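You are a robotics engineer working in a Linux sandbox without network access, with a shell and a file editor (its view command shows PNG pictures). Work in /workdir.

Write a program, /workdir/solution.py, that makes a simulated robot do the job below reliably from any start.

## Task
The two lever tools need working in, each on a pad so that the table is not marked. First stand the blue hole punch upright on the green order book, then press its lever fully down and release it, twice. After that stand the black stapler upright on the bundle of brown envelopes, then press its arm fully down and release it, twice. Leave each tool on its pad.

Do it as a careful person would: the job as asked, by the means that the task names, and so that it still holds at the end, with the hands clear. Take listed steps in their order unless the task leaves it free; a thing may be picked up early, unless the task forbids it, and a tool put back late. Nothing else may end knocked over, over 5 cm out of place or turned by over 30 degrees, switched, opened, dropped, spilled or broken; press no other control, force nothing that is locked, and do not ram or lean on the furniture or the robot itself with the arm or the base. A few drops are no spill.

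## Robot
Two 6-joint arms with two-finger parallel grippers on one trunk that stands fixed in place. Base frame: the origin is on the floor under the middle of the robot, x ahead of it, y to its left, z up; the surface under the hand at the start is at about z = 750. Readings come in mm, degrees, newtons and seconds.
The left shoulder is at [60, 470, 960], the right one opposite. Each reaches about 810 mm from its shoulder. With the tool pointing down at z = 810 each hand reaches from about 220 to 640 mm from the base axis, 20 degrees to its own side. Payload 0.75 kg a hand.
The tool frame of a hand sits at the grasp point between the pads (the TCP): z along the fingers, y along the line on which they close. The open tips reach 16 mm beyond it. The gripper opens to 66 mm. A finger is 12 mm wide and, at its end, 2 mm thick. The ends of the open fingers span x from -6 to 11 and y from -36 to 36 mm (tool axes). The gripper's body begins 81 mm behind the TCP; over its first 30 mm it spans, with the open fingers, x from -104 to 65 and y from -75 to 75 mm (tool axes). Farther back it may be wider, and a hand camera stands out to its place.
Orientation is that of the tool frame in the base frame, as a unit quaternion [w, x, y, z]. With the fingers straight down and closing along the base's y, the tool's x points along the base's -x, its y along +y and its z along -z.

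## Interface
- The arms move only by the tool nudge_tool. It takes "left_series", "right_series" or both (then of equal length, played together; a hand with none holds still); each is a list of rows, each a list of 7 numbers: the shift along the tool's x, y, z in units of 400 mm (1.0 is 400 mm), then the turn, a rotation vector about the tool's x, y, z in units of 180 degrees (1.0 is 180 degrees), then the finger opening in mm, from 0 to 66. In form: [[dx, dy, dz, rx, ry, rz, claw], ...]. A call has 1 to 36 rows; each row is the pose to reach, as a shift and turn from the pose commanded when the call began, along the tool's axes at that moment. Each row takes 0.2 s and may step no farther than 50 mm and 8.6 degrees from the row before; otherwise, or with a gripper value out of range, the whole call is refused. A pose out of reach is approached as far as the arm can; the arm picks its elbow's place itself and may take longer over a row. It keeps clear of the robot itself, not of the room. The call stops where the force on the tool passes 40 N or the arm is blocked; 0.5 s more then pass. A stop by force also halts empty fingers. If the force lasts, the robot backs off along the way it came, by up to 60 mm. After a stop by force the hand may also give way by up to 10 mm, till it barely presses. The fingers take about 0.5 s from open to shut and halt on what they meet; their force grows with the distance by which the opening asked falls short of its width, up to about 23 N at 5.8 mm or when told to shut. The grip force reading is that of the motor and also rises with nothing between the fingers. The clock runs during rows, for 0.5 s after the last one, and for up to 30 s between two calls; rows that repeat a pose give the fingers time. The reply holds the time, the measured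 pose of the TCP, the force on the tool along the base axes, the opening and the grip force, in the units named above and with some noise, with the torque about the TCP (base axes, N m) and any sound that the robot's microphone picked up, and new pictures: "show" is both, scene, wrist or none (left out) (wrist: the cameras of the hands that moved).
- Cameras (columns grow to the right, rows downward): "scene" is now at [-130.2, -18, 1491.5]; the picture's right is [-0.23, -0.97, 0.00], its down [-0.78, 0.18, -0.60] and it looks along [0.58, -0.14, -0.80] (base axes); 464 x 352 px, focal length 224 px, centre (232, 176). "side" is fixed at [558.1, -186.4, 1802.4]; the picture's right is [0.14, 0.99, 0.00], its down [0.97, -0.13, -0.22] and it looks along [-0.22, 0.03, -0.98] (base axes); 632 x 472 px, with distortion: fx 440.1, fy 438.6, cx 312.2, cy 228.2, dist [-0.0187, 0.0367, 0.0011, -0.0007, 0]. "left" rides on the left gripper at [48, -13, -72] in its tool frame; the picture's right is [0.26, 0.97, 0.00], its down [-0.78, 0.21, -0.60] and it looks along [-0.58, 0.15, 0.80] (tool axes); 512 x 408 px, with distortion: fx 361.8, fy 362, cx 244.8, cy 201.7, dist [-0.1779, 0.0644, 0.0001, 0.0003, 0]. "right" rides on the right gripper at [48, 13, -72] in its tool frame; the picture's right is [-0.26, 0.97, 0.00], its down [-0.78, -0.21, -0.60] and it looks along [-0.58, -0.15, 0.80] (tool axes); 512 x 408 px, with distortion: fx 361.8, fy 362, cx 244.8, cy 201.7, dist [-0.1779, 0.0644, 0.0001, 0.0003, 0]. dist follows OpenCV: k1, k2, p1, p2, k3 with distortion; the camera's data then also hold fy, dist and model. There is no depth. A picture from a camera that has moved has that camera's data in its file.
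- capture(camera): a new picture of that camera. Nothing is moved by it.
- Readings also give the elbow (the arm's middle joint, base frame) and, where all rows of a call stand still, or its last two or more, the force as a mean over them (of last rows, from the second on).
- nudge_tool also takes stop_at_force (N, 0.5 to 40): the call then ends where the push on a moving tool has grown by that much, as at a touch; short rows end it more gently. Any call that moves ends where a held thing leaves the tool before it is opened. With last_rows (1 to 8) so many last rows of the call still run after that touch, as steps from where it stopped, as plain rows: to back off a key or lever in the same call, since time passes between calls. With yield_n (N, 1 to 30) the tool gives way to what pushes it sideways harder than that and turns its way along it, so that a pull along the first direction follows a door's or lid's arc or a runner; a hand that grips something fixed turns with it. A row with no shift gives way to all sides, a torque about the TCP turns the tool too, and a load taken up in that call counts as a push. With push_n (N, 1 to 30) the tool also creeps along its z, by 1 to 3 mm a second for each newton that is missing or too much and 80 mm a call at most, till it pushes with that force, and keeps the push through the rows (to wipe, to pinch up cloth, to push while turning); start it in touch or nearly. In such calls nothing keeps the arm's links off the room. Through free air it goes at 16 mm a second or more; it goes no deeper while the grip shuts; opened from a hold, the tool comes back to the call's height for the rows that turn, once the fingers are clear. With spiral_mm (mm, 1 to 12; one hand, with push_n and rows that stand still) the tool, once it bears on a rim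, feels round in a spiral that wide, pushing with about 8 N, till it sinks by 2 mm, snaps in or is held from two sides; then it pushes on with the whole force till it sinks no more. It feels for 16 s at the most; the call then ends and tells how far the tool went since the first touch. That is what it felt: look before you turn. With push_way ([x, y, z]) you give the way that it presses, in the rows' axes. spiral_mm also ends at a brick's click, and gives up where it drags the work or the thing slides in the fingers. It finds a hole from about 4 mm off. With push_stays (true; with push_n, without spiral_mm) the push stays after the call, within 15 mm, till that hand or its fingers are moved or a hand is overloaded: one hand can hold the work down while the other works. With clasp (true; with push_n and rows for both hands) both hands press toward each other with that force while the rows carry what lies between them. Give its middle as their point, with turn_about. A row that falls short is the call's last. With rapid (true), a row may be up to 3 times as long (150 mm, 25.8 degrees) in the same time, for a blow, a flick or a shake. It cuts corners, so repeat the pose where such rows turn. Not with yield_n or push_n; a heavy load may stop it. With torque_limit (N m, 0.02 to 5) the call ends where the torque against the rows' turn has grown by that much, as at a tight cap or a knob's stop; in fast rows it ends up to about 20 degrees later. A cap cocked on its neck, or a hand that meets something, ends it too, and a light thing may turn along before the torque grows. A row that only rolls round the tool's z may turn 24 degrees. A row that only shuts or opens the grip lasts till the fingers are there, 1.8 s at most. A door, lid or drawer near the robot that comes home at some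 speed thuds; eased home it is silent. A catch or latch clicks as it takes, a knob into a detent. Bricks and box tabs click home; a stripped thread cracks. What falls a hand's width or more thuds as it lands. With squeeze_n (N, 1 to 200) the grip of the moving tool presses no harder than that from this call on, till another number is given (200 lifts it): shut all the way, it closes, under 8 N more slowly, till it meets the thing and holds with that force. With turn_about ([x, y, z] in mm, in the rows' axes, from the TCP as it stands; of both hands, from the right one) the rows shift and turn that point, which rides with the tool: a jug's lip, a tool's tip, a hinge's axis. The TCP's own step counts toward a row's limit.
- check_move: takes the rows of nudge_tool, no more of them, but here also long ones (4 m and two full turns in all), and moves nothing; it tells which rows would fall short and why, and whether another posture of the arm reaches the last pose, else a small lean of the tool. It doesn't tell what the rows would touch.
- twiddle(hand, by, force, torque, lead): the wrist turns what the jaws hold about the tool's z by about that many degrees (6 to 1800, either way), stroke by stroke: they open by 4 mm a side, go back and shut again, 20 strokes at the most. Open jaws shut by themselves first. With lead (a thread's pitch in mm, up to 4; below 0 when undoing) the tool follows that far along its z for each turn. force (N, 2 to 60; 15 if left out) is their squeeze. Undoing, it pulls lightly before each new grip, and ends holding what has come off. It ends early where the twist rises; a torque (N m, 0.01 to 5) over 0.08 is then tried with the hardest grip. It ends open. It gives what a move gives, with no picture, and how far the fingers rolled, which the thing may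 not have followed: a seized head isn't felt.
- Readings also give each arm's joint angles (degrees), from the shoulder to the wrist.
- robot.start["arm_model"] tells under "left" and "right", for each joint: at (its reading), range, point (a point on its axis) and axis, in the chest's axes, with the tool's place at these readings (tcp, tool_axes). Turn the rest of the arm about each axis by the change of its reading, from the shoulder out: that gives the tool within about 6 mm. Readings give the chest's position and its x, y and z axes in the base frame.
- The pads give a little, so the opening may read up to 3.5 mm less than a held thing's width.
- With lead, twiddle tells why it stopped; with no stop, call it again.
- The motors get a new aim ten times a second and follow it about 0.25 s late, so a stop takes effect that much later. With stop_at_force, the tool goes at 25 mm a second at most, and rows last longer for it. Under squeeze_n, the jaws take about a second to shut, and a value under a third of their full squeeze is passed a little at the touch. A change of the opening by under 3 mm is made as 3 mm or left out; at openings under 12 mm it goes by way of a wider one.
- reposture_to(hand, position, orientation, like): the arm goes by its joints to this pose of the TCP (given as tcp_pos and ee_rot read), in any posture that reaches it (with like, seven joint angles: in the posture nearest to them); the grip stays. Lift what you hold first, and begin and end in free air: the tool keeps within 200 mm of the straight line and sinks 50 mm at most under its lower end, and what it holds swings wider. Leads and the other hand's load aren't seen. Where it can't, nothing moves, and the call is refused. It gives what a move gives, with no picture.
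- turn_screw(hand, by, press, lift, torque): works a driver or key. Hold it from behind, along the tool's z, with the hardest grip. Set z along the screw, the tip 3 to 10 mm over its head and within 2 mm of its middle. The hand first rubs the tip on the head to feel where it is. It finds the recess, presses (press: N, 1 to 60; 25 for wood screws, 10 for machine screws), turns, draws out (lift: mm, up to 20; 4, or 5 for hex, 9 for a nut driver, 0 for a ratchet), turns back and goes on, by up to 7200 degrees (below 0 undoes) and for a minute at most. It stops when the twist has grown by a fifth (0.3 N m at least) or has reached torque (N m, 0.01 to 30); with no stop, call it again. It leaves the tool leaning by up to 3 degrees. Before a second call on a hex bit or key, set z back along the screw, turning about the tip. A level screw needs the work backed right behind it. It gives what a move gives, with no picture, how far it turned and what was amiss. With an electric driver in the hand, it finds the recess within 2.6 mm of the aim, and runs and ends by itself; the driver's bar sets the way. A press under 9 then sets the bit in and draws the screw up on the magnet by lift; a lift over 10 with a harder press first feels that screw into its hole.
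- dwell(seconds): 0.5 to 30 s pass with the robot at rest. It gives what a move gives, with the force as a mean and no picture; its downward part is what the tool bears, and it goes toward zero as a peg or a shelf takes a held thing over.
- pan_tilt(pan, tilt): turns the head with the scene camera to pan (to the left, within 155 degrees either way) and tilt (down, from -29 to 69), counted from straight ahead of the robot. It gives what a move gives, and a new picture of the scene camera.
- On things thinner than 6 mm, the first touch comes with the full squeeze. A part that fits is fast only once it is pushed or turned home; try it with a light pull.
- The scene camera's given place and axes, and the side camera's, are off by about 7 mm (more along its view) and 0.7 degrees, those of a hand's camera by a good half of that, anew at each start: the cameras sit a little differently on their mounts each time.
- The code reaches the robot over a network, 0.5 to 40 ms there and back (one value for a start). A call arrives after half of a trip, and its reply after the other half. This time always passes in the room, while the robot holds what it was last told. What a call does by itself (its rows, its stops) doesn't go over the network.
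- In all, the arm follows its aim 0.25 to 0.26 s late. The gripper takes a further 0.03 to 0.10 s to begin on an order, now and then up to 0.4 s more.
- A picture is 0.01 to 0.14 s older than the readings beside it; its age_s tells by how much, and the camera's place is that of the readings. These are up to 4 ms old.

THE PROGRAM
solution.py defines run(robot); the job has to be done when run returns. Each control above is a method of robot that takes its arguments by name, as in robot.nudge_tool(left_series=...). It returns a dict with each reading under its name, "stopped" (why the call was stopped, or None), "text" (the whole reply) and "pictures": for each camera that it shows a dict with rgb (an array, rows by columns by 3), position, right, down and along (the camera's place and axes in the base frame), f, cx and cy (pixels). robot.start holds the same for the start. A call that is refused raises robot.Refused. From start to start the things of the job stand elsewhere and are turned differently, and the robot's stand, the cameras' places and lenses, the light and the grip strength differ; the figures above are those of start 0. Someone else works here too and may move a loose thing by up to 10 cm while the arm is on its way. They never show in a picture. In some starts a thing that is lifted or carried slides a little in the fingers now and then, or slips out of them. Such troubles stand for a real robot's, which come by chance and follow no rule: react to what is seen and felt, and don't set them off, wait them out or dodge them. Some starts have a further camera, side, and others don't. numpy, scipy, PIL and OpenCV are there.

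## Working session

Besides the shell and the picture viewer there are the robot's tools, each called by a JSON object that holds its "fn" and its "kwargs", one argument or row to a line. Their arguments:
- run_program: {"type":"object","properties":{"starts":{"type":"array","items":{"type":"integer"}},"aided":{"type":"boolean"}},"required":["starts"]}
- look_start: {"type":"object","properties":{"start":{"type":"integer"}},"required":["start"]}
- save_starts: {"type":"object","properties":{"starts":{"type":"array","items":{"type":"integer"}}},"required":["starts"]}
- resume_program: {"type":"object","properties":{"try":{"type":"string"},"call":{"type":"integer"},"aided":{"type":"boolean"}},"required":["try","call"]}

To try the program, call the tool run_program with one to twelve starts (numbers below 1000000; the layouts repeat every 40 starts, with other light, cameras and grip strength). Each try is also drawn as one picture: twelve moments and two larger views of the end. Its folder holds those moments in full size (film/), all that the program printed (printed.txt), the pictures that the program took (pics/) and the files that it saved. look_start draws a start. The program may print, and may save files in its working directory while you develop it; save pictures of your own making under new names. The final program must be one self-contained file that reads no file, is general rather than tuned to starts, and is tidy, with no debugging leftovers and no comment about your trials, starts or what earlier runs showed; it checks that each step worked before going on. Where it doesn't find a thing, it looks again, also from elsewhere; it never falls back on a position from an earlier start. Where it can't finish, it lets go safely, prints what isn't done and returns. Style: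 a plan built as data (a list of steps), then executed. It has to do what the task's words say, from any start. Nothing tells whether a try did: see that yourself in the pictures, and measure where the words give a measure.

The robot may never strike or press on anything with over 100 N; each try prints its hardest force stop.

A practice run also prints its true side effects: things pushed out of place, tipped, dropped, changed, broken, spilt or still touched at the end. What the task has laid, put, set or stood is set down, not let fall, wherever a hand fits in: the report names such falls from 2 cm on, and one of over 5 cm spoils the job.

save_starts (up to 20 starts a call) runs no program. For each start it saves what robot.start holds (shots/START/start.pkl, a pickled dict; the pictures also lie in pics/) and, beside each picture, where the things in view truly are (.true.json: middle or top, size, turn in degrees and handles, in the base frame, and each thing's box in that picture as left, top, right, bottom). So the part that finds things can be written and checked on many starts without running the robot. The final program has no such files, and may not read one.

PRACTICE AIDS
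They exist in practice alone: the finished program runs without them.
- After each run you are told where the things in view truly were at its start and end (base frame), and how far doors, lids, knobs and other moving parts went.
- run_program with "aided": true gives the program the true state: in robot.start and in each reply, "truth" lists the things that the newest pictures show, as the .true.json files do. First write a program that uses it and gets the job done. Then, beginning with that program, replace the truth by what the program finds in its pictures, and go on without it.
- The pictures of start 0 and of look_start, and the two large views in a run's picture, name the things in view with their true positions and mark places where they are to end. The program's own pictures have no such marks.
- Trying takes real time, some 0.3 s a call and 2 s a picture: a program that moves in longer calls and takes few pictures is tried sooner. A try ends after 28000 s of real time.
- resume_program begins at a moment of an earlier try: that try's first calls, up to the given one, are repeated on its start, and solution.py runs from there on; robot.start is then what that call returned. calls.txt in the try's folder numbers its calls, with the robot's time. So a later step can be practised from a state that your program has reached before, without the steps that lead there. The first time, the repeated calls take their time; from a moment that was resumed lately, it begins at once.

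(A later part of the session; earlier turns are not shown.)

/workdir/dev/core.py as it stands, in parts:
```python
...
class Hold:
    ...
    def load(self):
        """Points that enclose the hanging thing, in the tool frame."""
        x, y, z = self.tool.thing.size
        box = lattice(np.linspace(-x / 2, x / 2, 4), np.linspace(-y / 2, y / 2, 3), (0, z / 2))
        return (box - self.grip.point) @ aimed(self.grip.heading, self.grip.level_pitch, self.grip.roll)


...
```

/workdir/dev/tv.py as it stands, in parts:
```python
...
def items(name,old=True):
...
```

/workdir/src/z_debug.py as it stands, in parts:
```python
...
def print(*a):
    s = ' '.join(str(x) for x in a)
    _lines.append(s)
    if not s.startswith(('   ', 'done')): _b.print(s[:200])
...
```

{"fn": "run_program", "kwargs": {
  "starts": [0,1,2,4,5,6,7,8,9,10,11,17],
  "aided": true
}}

```text
start 0: the program ran to its end; ended at 209 s after 141 calls; force stops 0; side effects: envelopes was pushed out of place; picture: runs/008_start0/film.png
truly, at the start (base frame, mm): hole punch middle [350.0, -402.0, 769.0], turned -7.0 degrees; order book middle [615.0, -286.0, 756.0], turned 92.0 degrees; hole punch lever middle [349.0, -412.0, 808.0], turned to -0.0 degrees (shut 0.0, open 16.0); stapler middle [307.0, -37.0, 766.0], turned -62.0 degrees; bundle of envelopes middle [558.0, 37.0, 757.0], turned -147.0 degrees; stapler arm middle [308.0, -38.0, 791.0], turned to -0.0 degrees (shut 0.0, open 9.0); wave pouch middle [622.0, -481.0, 759.0], its own corners [[505.0, -410.0, 762.0], [509.0, -556.0, 766.0], [552.0, -577.0, 762.0], [806.0, -468.0, 762.0]], 96% lying open
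truly, at the end (base frame, mm): hole punch middle [614.0, -279.0, 782.0], turned -92.0 degrees; order book middle [616.0, -286.0, 756.0], turned 92.0 degrees; hole punch lever middle [604.0, -279.0, 821.0], turned to -0.0 degrees (shut 0.0, open 16.0); stapler middle [558.0, 39.0, 780.0], turned -135.0 degrees; bundle of envelopes middle [624.0, 62.0, 757.0], turned -145.0 degrees; stapler arm middle [557.0, 38.0, 805.0], turned to -0.0 degrees (shut 0.0, open 9.0)
truly, parts that move: hole punch lever turns from 0 (shut) to 16 (open) degrees: -0 at the start, -0 to 16 on the way, -0 at the end; stapler arm turns from 0 (shut) to 9 (open) degrees: -0 at the start, -0 to 2.8 on the way, -0 at the end
setback (stand the stapler on the envelopes): no way found to carry the stapler
setback (stand the stapler on the envelopes): no way found to carry the stapler
setback (stand the stapler on the envelopes): no way found to carry the stapler
setback (stand the stapler on the envelopes): no way found to carry the stapler
not done: stand the stapler on the envelopes

start 1: the program ran to its end; ended at 228 s after 183 calls; force stops 0; side effects: none; picture: runs/008_start1/film.png
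truly, at the start (base frame, mm): hole punch middle [284.0, -199.0, 769.0], turned 144.0 degrees; order book middle [616.0, -172.0, 756.0], turned 80.0 degrees; hole punch lever middle [290.0, -191.0, 808.0], turned to -0.0 degrees (shut 0.0, open 16.0); stapler middle [455.0, 76.0, 766.0], turned 79.0 degrees; bundle of envelopes middle [602.0, 127.0, 757.0], turned -110.0 degrees; stapler arm middle [455.0, 77.0, 791.0], turned to -0.0 degrees (shut 0.0, open 9.0)
truly, at the end (base frame, mm): hole punch middle [622.0, -167.0, 782.0], turned -98.0 degrees; order book middle [617.0, -172.0, 756.0], turned 80.0 degrees; hole punch lever middle [612.0, -165.0, 821.0], turned to -0.0 degrees (shut 0.0, open 16.0); stapler middle [600.0, 121.0, 780.0], turned 91.0 degrees; bundle of envelopes middle [602.0, 127.0, 757.0], turned -110.0 degrees; stapler arm middle [600.0, 123.0, 805.0], turned to -0.0 degrees (shut 0.0, open 9.0)
truly, parts that move: hole punch lever turns from 0 (shut) to 16 (open) degrees: -0 at the start, -0 to 16 on the way, -0 at the end; stapler arm turns from 0 (shut) to 9 (open) degrees: -0 at the start, -0 to 9 on the way, -0 at the end

start 2: the program ran to its end; ended at 264 s after 205 calls; force stops 0; side effects: none; picture: runs/008_start2/film.png
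truly, at the start (base frame, mm): hole punch middle [421.0, -212.0, 769.0], turned -25.0 degrees; order book middle [647.0, -204.0, 756.0], turned 176.0 degrees; hole punch lever middle [417.0, -222.0, 808.0], turned to -0.0 degrees (shut 0.0, open 16.0); stapler middle [381.0, 222.0, 766.0], turned -72.0 degrees; bundle of envelopes middle [570.0, 44.0, 757.0], turned 75.0 degrees; stapler arm middle [381.0, 221.0, 791.0], turned to -0.0 degrees (shut 0.0, open 9.0)
truly, at the end (base frame, mm): hole punch middle [644.0, -199.0, 782.0], turned -92.0 degrees; order book middle [648.0, -204.0, 756.0], turned 176.0 degrees; hole punch lever middle [633.0, -198.0, 821.0], turned to -0.0 degrees (shut 0.0, open 16.0); stapler middle [564.0, 29.0, 780.0], turned -92.0 degrees; bundle of envelopes middle [569.0, 44.0, 757.0], turned 76.0 degrees; stapler arm middle [564.0, 27.0, 805.0], turned to -0.0 degrees (shut 0.0, open 9.0)
truly, parts that move: hole punch lever turns from 0 (shut) to 16 (open) degrees: -0 at the start, -0 to 16 on the way, -0 at the end; stapler arm turns from 0 (shut) to 9 (open) degrees: -0 at the start, -0 to 9 on the way, -0 at the end

start 4: the program ran to its end; ended at 256 s after 202 calls; force stops 0; side effects: none; picture: runs/008_start4/film.png
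truly, at the start (base frame, mm): hole punch middle [330.0, -301.0, 769.0], turned 38.0 degrees; order book middle [471.0, -81.0, 756.0], turned 3.0 degrees; hole punch lever middle [336.0, -309.0, 808.0], turned to -0.0 degrees (shut 0.0, open 16.0); stapler middle [370.0, 261.0, 766.0], turned -97.0 degrees; bundle of envelopes middle [531.0, 174.0, 757.0], turned 75.0 degrees; stapler arm middle [370.0, 260.0, 791.0], turned to -0.0 degrees (shut 0.0, open 9.0)
truly, at the end (base frame, mm): hole punch middle [481.0, -85.0, 782.0], turned 2.0 degrees; order book middle [473.0, -79.0, 756.0], turned 3.0 degrees; hole punch lever middle [482.0, -95.0, 821.0], turned to -0.0 degrees (shut 0.0, open 16.0); stapler middle [534.0, 175.0, 780.0], turned 76.0 degrees; bundle of envelopes middle [532.0, 173.0, 757.0], turned 75.0 degrees; stapler arm middle [535.0, 176.0, 805.0], turned to -0.0 degrees (shut 0.0, open 9.0)
truly, parts that move: hole punch lever turns from 0 (shut) to 16 (open) degrees: -0 at the start, -0 to 16 on the way, -0 at the end; stapler arm turns from 0 (shut) to 9 (open) degrees: -0 at the start, -0 to 9 on the way, -0 at the end

start 5: the program ran to its end; ended at 221 s after 177 calls; force stops 0; side effects: none; picture: runs/008_start5/film.png
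truly, at the start (base frame, mm): hole punch middle [325.0, -350.0, 769.0], turned 8.0 degrees; order book middle [639.0, -282.0, 756.0], turned 87.0 degrees; hole punch lever middle [326.0, -360.0, 808.0], turned to -0.0 degrees (shut 0.0, open 16.0); stapler middle [282.0, -52.0, 766.0], turned 91.0 degrees; bundle of envelopes middle [553.0, 25.0, 757.0], turned 67.0 degrees; stapler arm middle [282.0, -51.0, 791.0], turned to -0.0 degrees (shut 0.0, open 9.0)
truly, at the end (base frame, mm): hole punch middle [642.0, -287.0, 782.0], turned -85.0 degrees; order book middle [640.0, -282.0, 756.0], turned 87.0 degrees; hole punch lever middle [631.0, -288.0, 821.0], turned to -0.0 degrees (shut 0.0, open 16.0); stapler middle [547.0, 30.0, 780.0], turned 70.0 degrees; bundle of envelopes middle [554.0, 26.0, 757.0], turned 66.0 degrees; stapler arm middle [547.0, 32.0, 805.0], turned to -0.0 degrees (shut 0.0, open 9.0)
truly, parts that move: hole punch lever turns from 0 (shut) to 16 (open) degrees: -0 at the start, -0 to 16 on the way, -0 at the end; stapler arm turns from 0 (shut) to 9 (open) degrees: -0 at the start, -0 to 9 on the way, -0 at the end

start 6: the program ran to its end; ended at 203 s after 165 calls; force stops 0; side effects: none; picture: runs/008_start6/film.png
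truly, at the start (base frame, mm): hole punch middle [324.0, -231.0, 769.0], turned -16.0 degrees; order book middle [558.0, -199.0, 756.0], turned -27.0 degrees; hole punch lever middle [321.0, -241.0, 808.0], turned to -0.0 degrees (shut 0.0, open 16.0); stapler middle [270.0, 19.0, 766.0], turned -85.0 degrees; bundle of envelopes middle [539.0, 45.0, 757.0], turned 152.0 degrees; stapler arm middle [270.0, 18.0, 791.0], turned to -0.0 degrees (shut 0.0, open 9.0); wave pouch middle [622.0, -430.0, 759.0], its own corners [[505.0, -360.0, 762.0], [509.0, -506.0, 766.0], [552.0, -527.0, 762.0], [806.0, -417.0, 762.0]], 96% lying open
truly, at the end (base frame, mm): hole punch middle [548.0, -191.0, 782.0], turned -118.0 degrees; order book middle [558.0, -199.0, 756.0], turned -27.0 degrees; hole punch lever middle [539.0, -186.0, 821.0], turned to -0.0 degrees (shut 0.0, open 16.0); stapler middle [530.0, 36.0, 780.0], turned -26.0 degrees; bundle of envelopes middle [540.0, 45.0, 757.0], turned 152.0 degrees; stapler arm middle [531.0, 35.0, 805.0], turned to -0.0 degrees (shut 0.0, open 9.0)
truly, parts that move: hole punch lever turns from 0 (shut) to 16 (open) degrees: -0 at the start, -0 to 16 on the way, -0 at the end; stapler arm turns from 0 (shut) to 9 (open) degrees: -0 at the start, -0 to 9 on the way, -0 at the end

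start 7: the program ran to its end; ended at 232 s after 182 calls; force stops 0; side effects: none; picture: runs/008_start7/film.png
truly, at the start (base frame, mm): hole punch middle [322.0, -226.0, 769.0], turned 112.0 degrees; order book middle [605.0, -211.0, 756.0], turned 164.0 degrees; hole punch lever middle [332.0, -222.0, 808.0], turned to -0.0 degrees (shut 0.0, open 16.0); stapler middle [396.0, 159.0, 766.0], turned -114.0 degrees; bundle of envelopes middle [583.0, 82.0, 757.0], turned -96.0 degrees; stapler arm middle [395.0, 158.0, 791.0], turned to -0.0 degrees (shut 0.0, open 9.0)
truly, at the end (base frame, mm): hole punch middle [597.0, -203.0, 782.0], turned -102.0 degrees; order book middle [605.0, -211.0, 756.0], turned 164.0 degrees; hole punch lever middle [587.0, -201.0, 821.0], turned to -0.0 degrees (shut 0.0, open 16.0); stapler middle [581.0, 77.0, 780.0], turned -81.0 degrees; bundle of envelopes middle [584.0, 81.0, 757.0], turned -96.0 degrees; stapler arm middle [581.0, 75.0, 805.0], turned to -0.0 degrees (shut 0.0, open 9.0)
truly, parts that move: hole punch lever turns from 0 (shut) to 16 (open) degrees: -0 at the start, -0 to 16 on the way, -0 at the end; stapler arm turns from 0 (shut) to 9 (open) degrees: -0 at the start, -0 to 9 on the way, -0 at the end

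start 8: the program ran to its end; ended at 196 s after 156 calls; force stops 0; side effects: none; picture: runs/008_start8/film.png
truly, at the start (base frame, mm): hole punch middle [369.0, -114.0, 769.0], turned -166.0 degrees; order book middle [579.0, -224.0, 756.0], turned -102.0 degrees; hole punch lever middle [367.0, -104.0, 808.0], turned to -0.0 degrees (shut 0.0, open 16.0); stapler middle [380.0, 221.0, 766.0], turned -103.0 degrees; bundle of envelopes middle [577.0, -2.0, 757.0], turned 6.0 degrees; stapler arm middle [380.0, 220.0, 791.0], turned to -0.0 degrees (shut 0.0, open 9.0)
truly, at the end (base frame, mm): hole punch middle [590.0, -230.0, 782.0], turned -99.0 degrees; order book middle [580.0, -224.0, 756.0], turned -102.0 degrees; hole punch lever middle [580.0, -229.0, 821.0], turned to -0.0 degrees (shut 0.0, open 16.0); stapler middle [578.0, 7.0, 780.0], turned 165.0 degrees; bundle of envelopes middle [577.0, -2.0, 757.0], turned 6.0 degrees; stapler arm middle [577.0, 7.0, 805.0], turned to -0.0 degrees (shut 0.0, open 9.0)
truly, parts that move: hole punch lever turns from 0 (shut) to 16 (open) degrees: -0 at the start, -0 to 16 on the way, -0 at the end; stapler arm turns from 0 (shut) to 9 (open) degrees: -0 at the start, -0 to 9 on the way, -0 at the end

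start 9: the program ran to its end; ended at 301 s after 230 calls; force stops 0; side effects: none; picture: runs/008_start9/film.png
truly, at the start (base frame, mm): hole punch middle [414.0, -353.0, 769.0], turned -165.0 degrees; order book middle [687.0, -240.0, 756.0], turned 92.0 degrees; hole punch lever middle [411.0, -343.0, 808.0], turned to -0.0 degrees (shut 0.0, open 16.0); stapler middle [334.0, 187.0, 766.0], turned 12.0 degrees; bundle of envelopes middle [565.0, -63.0, 757.0], turned -1.0 degrees; stapler arm middle [335.0, 187.0, 791.0], turned to -0.0 degrees (shut 0.0, open 9.0)
truly, at the end (base frame, mm): hole punch middle [681.0, -226.0, 782.0], turned -84.0 degrees; order book middle [688.0, -240.0, 756.0], turned 92.0 degrees; hole punch lever middle [671.0, -227.0, 821.0], turned to -0.0 degrees (shut 0.0, open 16.0); stapler middle [568.0, -58.0, 780.0], turned 4.0 degrees; bundle of envelopes middle [566.0, -62.0, 757.0], turned -1.0 degrees; stapler arm middle [569.0, -58.0, 805.0], turned to -0.0 degrees (shut 0.0, open 9.0)
truly, parts that move: hole punch lever turns from 0 (shut) to 16 (open) degrees: -0 at the start, -0 to 16 on the way, -0 at the end; stapler arm turns from 0 (shut) to 9 (open) degrees: -0 at the start, -0 to 9 on the way, -0 at the end
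setback (press the hole punch a first time): the hole punch has moved

start 10: the program ran to its end; ended at 497 s after 356 calls; force stops 0; side effects: hole punch tipped; picture: runs/008_start10/film.png
truly, at the start (base frame, mm): hole punch middle [275.0, -412.0, 769.0], turned 65.0 degrees; order book middle [568.0, -251.0, 756.0], turned 77.0 degrees; hole punch lever middle [284.0, -416.0, 808.0], turned to -0.0 degrees (shut 0.0, open 16.0); stapler middle [396.0, 170.0, 766.0], turned -17.0 degrees; bundle of envelopes middle [582.0, 16.0, 757.0], turned 80.0 degrees; stapler arm middle [397.0, 170.0, 791.0], turned to -0.0 degrees (shut 0.0, open 9.0); wave pouch middle [622.0, -481.0, 759.0], its own corners [[505.0, -410.0, 762.0], [509.0, -556.0, 766.0], [552.0, -577.0, 762.0], [806.0, -468.0, 762.0]], 96% lying open
truly, at the end (base frame, mm): hole punch middle [567.0, -247.0, 800.0], turned 97.0 degrees; order book middle [569.0, -251.0, 756.0], turned 77.0 degrees; hole punch lever middle [540.0, -251.0, 770.0], turned to -0.0 degrees (shut 0.0, open 16.0); stapler middle [585.0, 23.0, 780.0], turned -81.0 degrees; bundle of envelopes middle [582.0, 16.0, 757.0], turned 80.0 degrees; stapler arm middle [585.0, 21.0, 805.0], turned to -0.0 degrees (shut 0.0, open 9.0)
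truly, parts that move: hole punch lever turns from 0 (shut) to 16 (open) degrees: -0 at the start, -0 to 16 on the way, -0 at the end; stapler arm turns from 0 (shut) to 9 (open) degrees: -0 at the start, -0 to 9 on the way, -0 at the end
setback (stand the hole punch on the order book): stopped in row 7 (right hand): the held thing left the tool; the commanded pose is now the measured one
setback (stand the hole punch on the order book): the fingers missed the hole punch
setback (press the hole punch a first time): the hole punch has moved
setback (press the hole punch a second time): the hole punch has moved
setback (press the hole punch a second time): the lever of the hole punch went 4 mm, not 18

start 11: the program ran to its end; ended at 193 s after 164 calls; force stops 0; side effects: none; picture: runs/008_start11/film.png
truly, at the start (base frame, mm): hole punch middle [383.0, -268.0, 769.0], turned 15.0 degrees; order book middle [624.0, -93.0, 756.0], turned 149.0 degrees; hole punch lever middle [386.0, -278.0, 808.0], turned to -0.0 degrees (shut 0.0, open 16.0); stapler middle [399.0, 136.0, 766.0], turned -51.0 degrees; bundle of envelopes middle [620.0, 183.0, 757.0], turned -172.0 degrees; stapler arm middle [400.0, 135.0, 791.0], turned to -0.0 degrees (shut 0.0, open 9.0)
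truly, at the end (base frame, mm): hole punch middle [616.0, -76.0, 782.0], turned -33.0 degrees; order book middle [624.0, -93.0, 756.0], turned 149.0 degrees; hole punch lever middle [611.0, -85.0, 821.0], turned to -0.0 degrees (shut 0.0, open 16.0); stapler middle [616.0, 189.0, 780.0], turned 9.0 degrees; bundle of envelopes middle [620.0, 183.0, 757.0], turned -172.0 degrees; stapler arm middle [617.0, 189.0, 805.0], turned to -0.0 degrees (shut 0.0, open 9.0)
truly, parts that move: hole punch lever turns from 0 (shut) to 16 (open) degrees: -0 at the start, -0 to 16 on the way, -0 at the end; stapler arm turns from 0 (shut) to 9 (open) degrees: -0 at the start, -0 to 9 on the way, -0 at the end

start 17: the program ran to its end; ended at 18 s after 12 calls; force stops 0; side effects: none; picture: runs/008_start17/film.png
truly, at the start (base frame, mm): hole punch middle [455.0, 151.0, 769.0], turned 97.0 degrees; order book middle [660.0, 332.0, 756.0], turned 150.0 degrees; hole punch lever middle [466.0, 153.0, 808.0], turned to -0.0 degrees (shut 0.0, open 16.0); stapler middle [246.0, 387.0, 766.0], turned 169.0 degrees; bundle of envelopes middle [406.0, 496.0, 757.0], turned 54.0 degrees; stapler arm middle [245.0, 387.0, 791.0], turned to -0.0 degrees (shut 0.0, open 9.0); owl pouch middle [315.0, 687.0, 759.0], its own corners [[180.0, 665.0, 759.0], [278.0, 558.0, 769.0], [318.0, 564.0, 750.0], [446.0, 814.0, 762.0]], 97% lying open; toothbrush middle [534.0, 611.0, 758.0], turned 115.0 degrees; tag cord middle [557.0, 618.0, 751.0]; tag cord middle [587.0, 492.0, 753.0]; tag cord middle [587.0, 475.0, 751.0]; tag cord middle [590.0, 573.0, 758.0]; tag cord middle [600.0, 505.0, 754.0]; tag cord middle [602.0, 505.0, 752.0]; tag cord middle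 [604.0, 522.0, 755.0]
truly, at the end (base frame, mm): hole punch middle [455.0, 151.0, 769.0], turned 97.0 degrees; order book middle [660.0, 332.0, 756.0], turned 150.0 degrees; hole punch lever middle [466.0, 153.0, 808.0], turned to -0.0 degrees (shut 0.0, open 16.0); stapler middle [246.0, 387.0, 766.0], turned 169.0 degrees; bundle of envelopes middle [406.0, 496.0, 757.0], turned 54.0 degrees; stapler arm middle [245.0, 387.0, 791.0], turned to -0.0 degrees (shut 0.0, open 9.0); owl pouch middle [315.0, 687.0, 759.0], its own corners [[180.0, 665.0, 759.0], [278.0, 558.0, 769.0], [318.0, 564.0, 750.0], [446.0, 814.0, 762.0]], 97% lying open; toothbrush middle [534.0, 611.0, 758.0], turned 115.0 degrees; tag cord middle [557.0, 618.0, 751.0]; tag cord middle [587.0, 492.0, 753.0]; tag cord middle [587.0, 475.0, 751.0]; tag cord middle [590.0, 573.0, 758.0]; tag cord middle [600.0, 505.0, 754.0]; tag cord middle [602.0, 505.0, 752.0]; tag cord middle [604.0, 522.0, 755.0]
truly, parts that move: hole punch lever turns from 0 (shut) to 16 (open) degrees: -0 at the start, -0 to -0 on the way, -0 at the end; stapler arm turns from 0 (shut) to 9 (open) degrees: -0 at the start, -0 to -0 on the way, -0 at the end
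setback (find the tools and the pads): the right arm finds no free way
setback (find the tools and the pads): the right arm finds no free way
setback (find the tools and the pads): the left arm finds no free way
setback (find the tools and the pads): the left arm finds no free way
not done: find the tools and the pads
```

```bash
cd /workdir; grep -v '      press' runs/008_start0/debug.txt | cut -c1-200 | sed -n '28,75p'
```

```text
   pressed 16.3 14.6 17.1 2 -1.2
done: press the hole punch a first time
   PIC call 58  ['right'] hole 614,-280,782 -92 t0 | orde 615,-286,756 92 t0 | stap 307,-37,766 -62 t0 | bund 558,37,757 -147 t0
   look hole punch [ 613. -286.  -90.  763.] 0.63 [0.4, 0.31, 0.26] 0.72
   !! call 76 nudge_tool 99.7 ['heard: thud'] 
   pressed 18.0 15.5 18.6 2 0.6
done: press the hole punch a second time
   PIC call 85  ['right'] hole 614,-279,782 -92 t0 | orde 616,-286,756 92 t0 | stap 307,-37,766 -62 t0 | bund 558,37,757 -147 t0
   look stapler [308. -39. -60. 750.] 0.78 [0.67, 0.27, 0.17] 0.93
   plan right 180 40 0 [557.  38. 228. 764.] 1.9 [  42.   41.   98.   68.   54. -127.]
   at grip [0.8 0.2 0.1] [-2.4 -4.2 -5.8]
   closed 32.8
   lifted [-3.2 -3.6 -2.6] [ -3.2  -3.6 -24.6] 34.7
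   carried [-3.3 -6.6 -2.4] [ -3.3  -6.6 -14. ] 34.3
   PIC call 93 125.6 ['scene'] hole 614,-279,782 -92 t0 | orde 616,-286,756 92 t0 | stap 559,38,797 -135 t21 | bund 628,63,757 -145 t0
   pad [66. 27.  1.  0.] 0.01 0.48 0.52
      down [ 3.5  0.8 12.3] [ 4.1 -5.6 -3.7] 6.3
      down [ 3.4  1.1 11.7] [ 4.  -5.3 -1.3] 6.9
      down [ 3.6  1.8 10.5] [ 4.2 -4.6  0.5] 7.6
      down [2.8 2.5 7.4] [ 3.4 -3.9  0.4] 8.1
      down [1.5 2.9 2.6] [ 2.1 -3.5 -1.4] 9.4
      down [1.6 3.1 1.7] [ 2.2 -3.3  0.7] 8.1
   set [1.8 3.3 0.3] [ 2.4 -3.1  2.3] 10.3 34.3
   PIC call 107  ['right'] hole 614,-279,782 -92 t0 | orde 616,-286,756 92 t0 | stap 558,39,780 -135 t0 | bund 624,62,757 -145 t0
   look stapler [ 557.   39. -133.  764.] 0.77 [0.42, 0.26, 0.25] 0.85
   inspect [622.  57.  37. 750.] 0.68 0.69 margin -27 off [ -66.  -18. -170.   14.]
setback (stand the stapler on the envelopes): no way found to carry the stapler
   PIC call 112 149.8 ['scene'] hole 614,-279,782 -92 t0 | orde 616,-286,756 92 t0 | stap 558,39,780 -135 t0 | bund 624,62,757 -145 t0
   survey hole punch [ 644. -279.  -94.  750.] 0.63 1.0
   survey stapler [ 579.   45. -134.  750.] 0.7 1.0
   survey order book [ 617. -279.   92.  750.] 0.73 0.91
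   survey bundle of envelopes [626.  67.  35. 750.] 0.54 0.9
   PIC call 117  ['right'] hole 614,-279,782 -92 t0 | orde 616,-286,756 92 t0 | stap 558,39,780 -135 t0 | bund 624,62,757 -145 t0
   look stapler [ 557.   33. -133.  764.] 0.81 [0.51, 0.18, 0.18] 0.96
   inspect [618.  59.  36. 750.] 0.64 0.8 margin -29 off [ -61.  -26. -169.   14.]
setback (stand the stapler on the envelopes): no way found to carry the stapler
   PIC call 123 171.8 ['scene'] hole 614,-279,782 -92 t0 | orde 616,-286,756 92 t0 | stap 558,39,780 -135 t0 | bund 624,62,757 -145 t0
   survey hole punch [ 644. -279.  -95.  750.] 0.63 1.0
   survey stapler [ 579.   45. -134.  750.] 0.7 1.0
   survey order book [ 618. -279.   92.  750.] 0.71 0.88
   survey bundle of envelopes [626.  67.  35. 750.] 0.55 0.9
   PIC call 128  ['right'] hole 614,-279,782 -92 t0 | orde 616,-286,756 92 t0 | stap 558,39,780 -135 t0 | bund 624,62,757 -145 t0
   look stapler [ 556.   33. -133.  764.] 0.8 [0.52, 0.19, 0.16] 0.97
   inspect [617.  59.  36. 750.] 0.63 0.8 margin -29 off [ -61.  -26. -169.   14.]
setback (stand the stapler on the envelopes): no way found to carry the stapler
   PIC call 134 193.7 ['scene'] hole 614,-279,782 -92 t0 | orde 616,-286,756 92 t0 | stap 558,39,780 -135 t0 | bund 624,62,757 -145 t0
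   survey hole punch [ 644. -279.  -96.  750.] 0.63 1.0
   survey stapler [ 579.   45. -134.  750.] 0.7 1.0
```

```bash
cd /workdir; grep -v '      press' runs/008_start10/debug.txt | cut -c1-130 | sed -n '1,110p'
```

```text
   PIC call 6 9.2 ['scene'] hole 275,-412,769 65 t0 | orde 568,-251,756 77 t0 | stap 396,170,766 -17 t0 | bund 582,16,757 80 t0
   survey hole punch [ 289. -417.   64.  750.] 0.71 0.91
   survey stapler [409. 173. -16. 750.] 0.84 1.0
   survey order book [ 572. -247.   78.  750.] 0.83 1.0
   survey bundle of envelopes [589.  17.  80. 750.] 0.49 1.0
done: find the tools and the pads
   PIC call 10  ['right'] hole 275,-412,769 65 t0 | orde 568,-251,756 77 t0 | stap 396,170,766 -17 t0 | bund 582,16,757 80 t0
   look hole punch [ 276. -410.   65.  750.] 0.55 [0.39, 0.31, 0.29] 0.94
   plan right 90 44 90 [ 563. -242.  258.  763.] 1.7 [ -2.  28. 115.  16.  81. -76.]
   at grip [ 1.1 -0.3  0.2] [ 1.7 -2.5  1.1]
   closed 18.9
   !! call 17 nudge_tool 31.6 [] stopped in row 7 (right hand): the held thing left the tool; the commanded pose is now the measur
setback (stand the hole punch on the order book): stopped in row 7 (right hand): the held thing left the tool; the commanded pose 
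   PIC call 22 39.7 ['scene'] hole 251,-387,787 77 t153 | orde 568,-251,756 77 t0 | stap 396,170,766 -17 t0 | bund 582,16,757 80 t
   survey hole punch [ 264. -390. -104.  750.] 0.64 0.71
   survey stapler [409. 173. -16. 750.] 0.84 1.0
   survey order book [ 571. -247.   78.  750.] 0.83 1.0
   survey bundle of envelopes [589.  17.  80. 750.] 0.49 1.0
   PIC call 27  ['right'] hole 304,-343,787 132 t153 | orde 568,-251,756 77 t0 | stap 396,170,766 -17 t0 | bund 582,16,757 80 t0
   look hole punch [ 333. -372.  132.  750.] 0.37 [0.3, 0.29, 0.25] 0.77
   plan right 90 44 90 [ 571. -247.  258.  763.] 2.3 [  28.   38.   93.  -10.   93. -100.]
   PIC call 31  ['right'] hole 304,-343,787 132 t153 | orde 568,-251,756 77 t0 | stap 396,170,766 -17 t0 | bund 582,16,757 80 t0
   look hole punch [ 302. -341.  -48.  750.] 0.46 [0.4, 0.37, 0.29] 0.8
   plan right 129 31 99 [ 571. -247.  258.  763.] 3.5 [ -22.   22.  146. -109.  -62.  112.]
   PIC call 35  ['right'] hole 304,-343,787 132 t153 | orde 568,-251,756 77 t0 | stap 396,170,766 -17 t0 | bund 582,16,757 80 t0
   look hole punch [ 275. -360.  -47.  750.] 0.63 [0.31, 0.3, 0.14] 0.6
   plan right 129 61 99 [ 571. -247.  265.  763.] 4.4 [ -8.   1. 152.  50.  39. -34.]
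   PIC call 40  ['right'] hole 304,-343,787 132 t153 | orde 568,-251,756 77 t0 | stap 396,170,766 -17 t0 | bund 582,16,757 80 t0
   look hole punch [ 281. -368.  -48.  750.] 0.44 [0.41, 0.33, 0.2] 0.83
   plan right 129 61 99 [ 571. -247.  265.  763.] 3.4 [-10.   1. 151.  49.  39. -34.]
   at grip [-1.3  1.9 -0.5] [3.6 0.9 2.4]
   closed 0.0
setback (stand the hole punch on the order book): the fingers missed the hole punch
   PIC call 51 92.0 ['scene'] hole 309,-335,787 142 t153 | orde 568,-251,756 77 t0 | stap 396,170,766 -17 t0 | bund 582,16,757 80 
   survey hole punch [ 316. -343.  -28.  750.] 0.54 1.0
   survey stapler [409. 173. -16. 750.] 0.84 1.0
   survey order book [ 571. -247.   78.  750.] 0.83 1.0
   survey bundle of envelopes [589.  17.  80. 750.] 0.48 1.0
   PIC call 56  ['right'] hole 309,-335,787 142 t153 | orde 568,-251,756 77 t0 | stap 396,170,766 -17 t0 | bund 582,16,757 80 t0
   look hole punch [ 282. -350.  -37.  750.] 0.54 [0.44, 0.36, 0.27] 0.56
   plan right 129 31 99 [ 571. -247.  258.  763.] 3.6 [ -22.   23.  142. -121.  -65.  114.]
   PIC call 59  ['right'] hole 309,-335,787 142 t153 | orde 568,-251,756 77 t0 | stap 396,170,766 -17 t0 | bund 582,16,757 80 t0
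   look hole punch [ 287. -352.  -38.  750.] 0.4 [0.38, 0.37, 0.31] 0.87
   plan right 129 31 99 [ 571. -247.  258.  763.] 2.6 [ -23.   23.  141. -120.  -65.  114.]
   at grip [-0.2  0.4 -0.2] [ 0.9 -1.3  0.2]
   closed 18.9
   lifted [-5.6 -0.5 13.3] [-5.6 -0.5 -8.7] 15.7
   carried [ -7.4  -3.5 -13.4] [ -7.4  -3.5 -12.4] 15.7
   PIC call 66 121.7 ['scene'] hole 586,-255,818 86 t158 | orde 568,-251,756 77 t0 | stap 396,170,766 -17 t0 | bund 582,16,757 80 
   pad [ 2. -4. -0.  0.] 0.75 0.75 0.5
      down [-0.4 -0.   2.2] [ -7.8  -3.6 -13.8] 5.8
      down [ 0.8  0.3 -0.4] [ -6.6  -3.3 -13.4] 5.1
      down [ 1.4  0.7 -3.9] [ -6.   -2.9 -13.9] 6.0
      down [ 1.2  0.9 -6. ] [ -6.2  -2.7 -13. ] 6.4
      down [ 1.7  1.  -6.7] [ -5.7  -2.6 -10.7] 7.3
   set [ 1.9  1.4 -7.6] [-5.5 -2.2 -8.6] 7.7 15.7
   PIC call 79  ['right'] hole 600,-252,800 87 t153 | orde 568,-251,756 77 t0 | stap 396,170,766 -17 t0 | bund 582,16,757 80 t0
   look hole punch [ 593. -243.  178.  763.] 0.41 [0.4, 0.37, 0.18] 1.0
   inspect [ 564. -240.   78.  750.] 0.81 0.52 margin 12 off [ 29.  -4. 100.  13.]
   PIC call 82  ['right'] hole 600,-252,800 87 t153 | orde 568,-251,756 77 t0 | stap 396,170,766 -17 t0 | bund 582,16,757 80 t0
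   look hole punch [ 580. -261.  -93.  763.] 0.53 [0.46, 0.43, 0.4] 0.75
   plan right 90 24 90 [ 564. -240.  258.  763.] 1.4 [  36.   35.  113. -124.   44. -118.]
   PIC call 86  ['right'] hole 600,-252,800 87 t153 | orde 568,-251,756 77 t0 | stap 396,170,766 -17 t0 | bund 582,16,757 80 t0
   look hole punch [ 603. -229.  -96.  763.] 0.41 [0.34, 0.31, 0.23] 0.87
   plan right 90 24 90 [ 564. -240.  258.  763.] 0.4 [  39.   40.  102. -112.   44. -129.]
   PIC call 89  ['right'] hole 600,-252,800 87 t153 | orde 568,-251,756 77 t0 | stap 396,170,766 -17 t0 | bund 582,16,757 80 t0
   look hole punch [ 598. -238.  -93.  763.] 0.5 [0.31, 0.27, 0.25] 0.74
   plan right 90 24 90 [ 564. -240.  258.  763.] 0.4 [  37.   38.  106. -119.   42. -124.]
   at grip [0.1 0.3 0. ] [-4.3 -2.4 -7.5]
   closed 15.7
   lifted [-3.3 -1.9 -8.8] [ -3.3  -1.9 -30.8] 15.7
   carried [ 0.1 -1.9 10.4] [ 0.1 -1.9 -7.8] 15.7
   PIC call 97 165.9 ['scene'] hole 569,-257,840 78 t163 | orde 568,-251,756 77 t0 | stap 396,170,766 -17 t0 | bund 582,16,757 80 
   pad [ 95. -52.  89.   0.] -0.0 -0.0 0.56
      down [0.6 0.9 2.8] [ -3.   -5.7 -13.2] 4.6
      down [-0.3  0.6  0.1] [ -3.9  -6.  -12.9] 5.7
      down [-1.1  1.4 -2.5] [ -4.7  -5.2 -12.5] 4.3
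      down [-0.1  2.2 -3.7] [ -3.7  -4.4 -10.7] 6.6
   set [ 0.3  2.4 -4.2] [-3.3 -4.2 -8.2] 8.6 15.7
   PIC call 109  ['right'] hole 578,-255,800 78 t153 | orde 568,-251,756 77 t0 | stap 396,170,766 -17 t0 | bund 582,16,757 80 t0
   look hole punch [ 577. -237. -102.  763.] 0.54 [0.54, 0.43, 0.34] 1.0
   inspect [ 563. -227.   78.  750.] 0.86 0.77 margin 12 off [  14.  -10. -180.   13.]
done: stand the hole punch on the order book
   PIC call 112  ['right'] hole 578,-255,800 78 t153 | orde 568,-251,756 77 t0 | stap 396,170,766 -17 t0 | bund 582,16,757 80 t0
   look hole punch [ 569. -271.  -14.  763.] 0.57 [0.53, 0.44, 0.19] 0.76
setback (press the hole punch a first time): the hole punch has moved
   PIC call 117 191.3 ['scene'] hole 578,-255,800 78 t153 | orde 568,-251,756 77 t0 | stap 396,170,766 -17 t0 | bund 582,16,757 80
   survey hole punch [ 600. -260. -100.  750.] 0.66 1.0
   survey stapler [409. 173. -16. 750.] 0.84 1.0
   survey order book [ 576. -250.   76.  750.] 0.75 0.76
   survey bundle of envelopes [589.  17.  80. 750.] 0.54 1.0
   PIC call 121  ['right'] hole 578,-255,800 78 t153 | orde 568,-251,756 77 t0 | stap 396,170,766 -17 t0 | bund 582,16,757 80 t0
   look hole punch [ 570. -259.  167.  763.] 0.49 [0.49, 0.45, 0.38] 1.0
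   inspect [ 563. -250.   76.  750.] 0.77 0.51 margin 18 off [ 7. -8. 91. 13.]
   PIC call 124  ['right'] hole 578,-255,800 78 t153 | orde 568,-251,756 77 t0 | stap 396,170,766 -17 t0 | bund 582,16,757 80 t0
   look hole punch [ 581. -256.  -12.  763.] 0.38 [0.37, 0.26, 0.17] 0.72
   pressed 13.3 38.8 31.1 2 -4.2
done: press the hole punch a first time
   PIC call 157  ['right'] hole 567,-257,800 82 t153 | orde 568,-251,756 77 t0 | stap 396,170,766 -17 t0 | bund 582,16,757 80 t0
   look hole punch [ 579. -272. -103.  763.] 0.32 [0.3, 0.19, 0.14] 0.69
setback (press the hole punch a second time): the hole punch has moved
   PIC call 162 247.0 ['scene'] hole 567,-257,800 82 t153 | orde 568,-251,756 77 t0 | stap 396,170,766 -17 t0 | bund 582,16,757 80
   survey hole punch [ 585. -262.  -98.  750.] 0.66 1.0
   survey stapler [409. 173. -16. 750.] 0.84 1.0
   survey order book [ 567. -247.   77.  750.] 0.74 0.88
   survey bundle of envelopes [589.  17.  80. 750.] 0.53 1.0
   PIC call 166  ['right'] hole 567,-257,800 82 t153 | orde 568,-251,756 77 t0 | stap 396,170,766 -17 t0 | bund 582,16,757 80 t0
   look hole punch [ 548. -276. -101.  763.] 0.51 [0.49, 0.45, 0.45] 1.0
   inspect [ 554. -271.   76.  750.] 0.85 0.74 margin 11 off [  -6.   -5. -177.   13.]
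   PIC call 169  ['right'] hole 567,-257,800 82 t153 | orde 568,-251,756 77 t0 | stap 396,170,766 -17 t0 | bund 582,16,757 80 t0
```

```bash
cd /workdir; python - <<'EOF'
import pickle,numpy as np
np.set_printoptions(suppress=True,precision=3,linewidth=200)
L=pickle.load(open('runs/008_start10/log.pkl','rb'))
for i in range(13,21):
    n,kw,r=L[i]
    print(i,n,[np.round(np.array(v)[[0,-1]]*[400,400,400,180,180,180,1],1).tolist() for k,v in kw.items() if 'series' in k], [len(v) for k,v in kw.items() if 'series' in k])
    print('   ',r['clock'],r['right_tcp_pos'],r['right_force'],r['right_gripper_width'],r['right_grasp_force'],r['stopped'])
print(L[17][2]['text'])
EOF
cat runs/008_start10/calls.txt | sed -n 14,20p | cut -c1-200
```

```text
13 nudge_tool [[[0.3, -0.5, 10.1, 0.0, 0.0, 0.0, 54.0], [1.4, -1.9, 40.4, 0.0, 0.0, 0.0, 54.0]]] [5]
    25.3 [305.8, -423.7, 818.2] [5.8, -2.1, 5.4] 54.0 0.1 None
14 nudge_tool [[[0.0, 0.0, 0.0, 0.0, 0.0, 0.0, 0.0], [0.0, 0.0, 0.0, 0.0, 0.0, 0.0, 0.0]]] [4]
    27.0 [303.9, -423.2, 818.7] [5.8, -2.0, 9.5] 18.9 33.1 None
15 nudge_tool [[[0.7, 5.9, -6.1, 0.0, 0.0, 0.0, 0.0], [2.0, 17.8, -18.4, 0.0, 0.0, 0.0, 0.0]]] [4]
    28.4 [298.0, -420.9, 834.1] [7.5, 3.7, -7.7] 12.4 32.9 None
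16 nudge_tool [[[-0.7, -1.1, -1.1, 0.0, 0.0, 0.0, 0.0], [-0.7, -1.1, -1.1, 0.0, 0.0, 0.0, 0.0]]] [2]
    29.3 [297.4, -421.1, 835.0] [-5.8, 3.7, -7.4] 11.9 32.8 None
17 nudge_tool [[[-0.0, 7.7, -7.7, 0.0, 0.0, 0.0, 0.0], [-0.2, 46.1, -46.4, 0.0, 0.0, 0.0, 0.0]]] [7]
    31.6 [300.8, -424.7, 898.6] [1.3, 0.9, -0.1] 0.0 26.4 stopped in row 7 (right hand): the held thing left the tool; the commanded pose is now the measured one
18 nudge_tool [[[0.0, 0.0, 0.0, 0.0, 0.0, 0.0, 66.0], [0.0, 0.0, 0.0, 0.0, 0.0, 0.0, 66.0]]] [4]
    33.3 [300.8, -424.8, 898.6] [1.6, 0.0, 0.3] 65.9 0.2 None
19 nudge_tool [[[0.1, 1.7, -12.4, 0.0, 0.0, 0.0, 66.0], [0.3, 10.3, -74.5, 0.0, 0.0, 0.0, 66.0]]] [7]
    35.2 [343.0, -441.5, 956.4] [-15.7, 2.0, -2.2] 65.9 0.0 None
20 reposture_to [] []
    37.5 [195.3, -469.4, 1025.3] [5.0, -0.5, 8.5] 65.9 0.0 None
clock: 31.6
left_tcp_pos: [208.2, 469.8, 969.1]
left_ee_rot: [-0.001, 0.0, 1.0, 0.0]
left_force: [2.5, -1.0, -0.2]
left_ft_torque: [-0.05, -0.09, -0.03]
left_gripper_width: 65.9
left_grasp_force: 0.0
left_joint angles: [0.0, -39.6, 0.0, 141.2, 0.0, 78.5, 0.0]
left_elbow: [-85.1, 469.8, 1229.1]
right_tcp_pos: [300.8, -424.7, 898.6]
right_ee_rot: [-0.224, -0.492, 0.772, 0.335]
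right_force: [1.3, 0.9, -0.1]
right_ft_torque: [0.12, 0.09, 0.0]
right_gripper_width: 0.0
right_grasp_force: 26.4
right_joint angles: [-2.1, 17.6, 0.0, 112.8, 15.7, 94.8, -72.5]
right_elbow: [207.1, -474.9, 1227.9]
right joints allow a turn about the tool's z of: [240.0, -100.0]
chest position: [-0.1, 0.1, 959.9]
chest axes: [[1.0, 0.0, 0.0], [0.0, 1.0, 0.0], [0.0, 0.0, 1.0]]
head pan, tilt: [0.1, 45.0]
stopped in row 7 (right hand): the held thing left the tool; the commanded pose is now the measured one
14 27.0 s nudge_tool
15 28.4 s nudge_tool
16 29.3 s nudge_tool
17 31.6 s nudge_tool
18 33.3 s nudge_tool
19 35.2 s nudge_tool
20 37.5 s reposture_to
```

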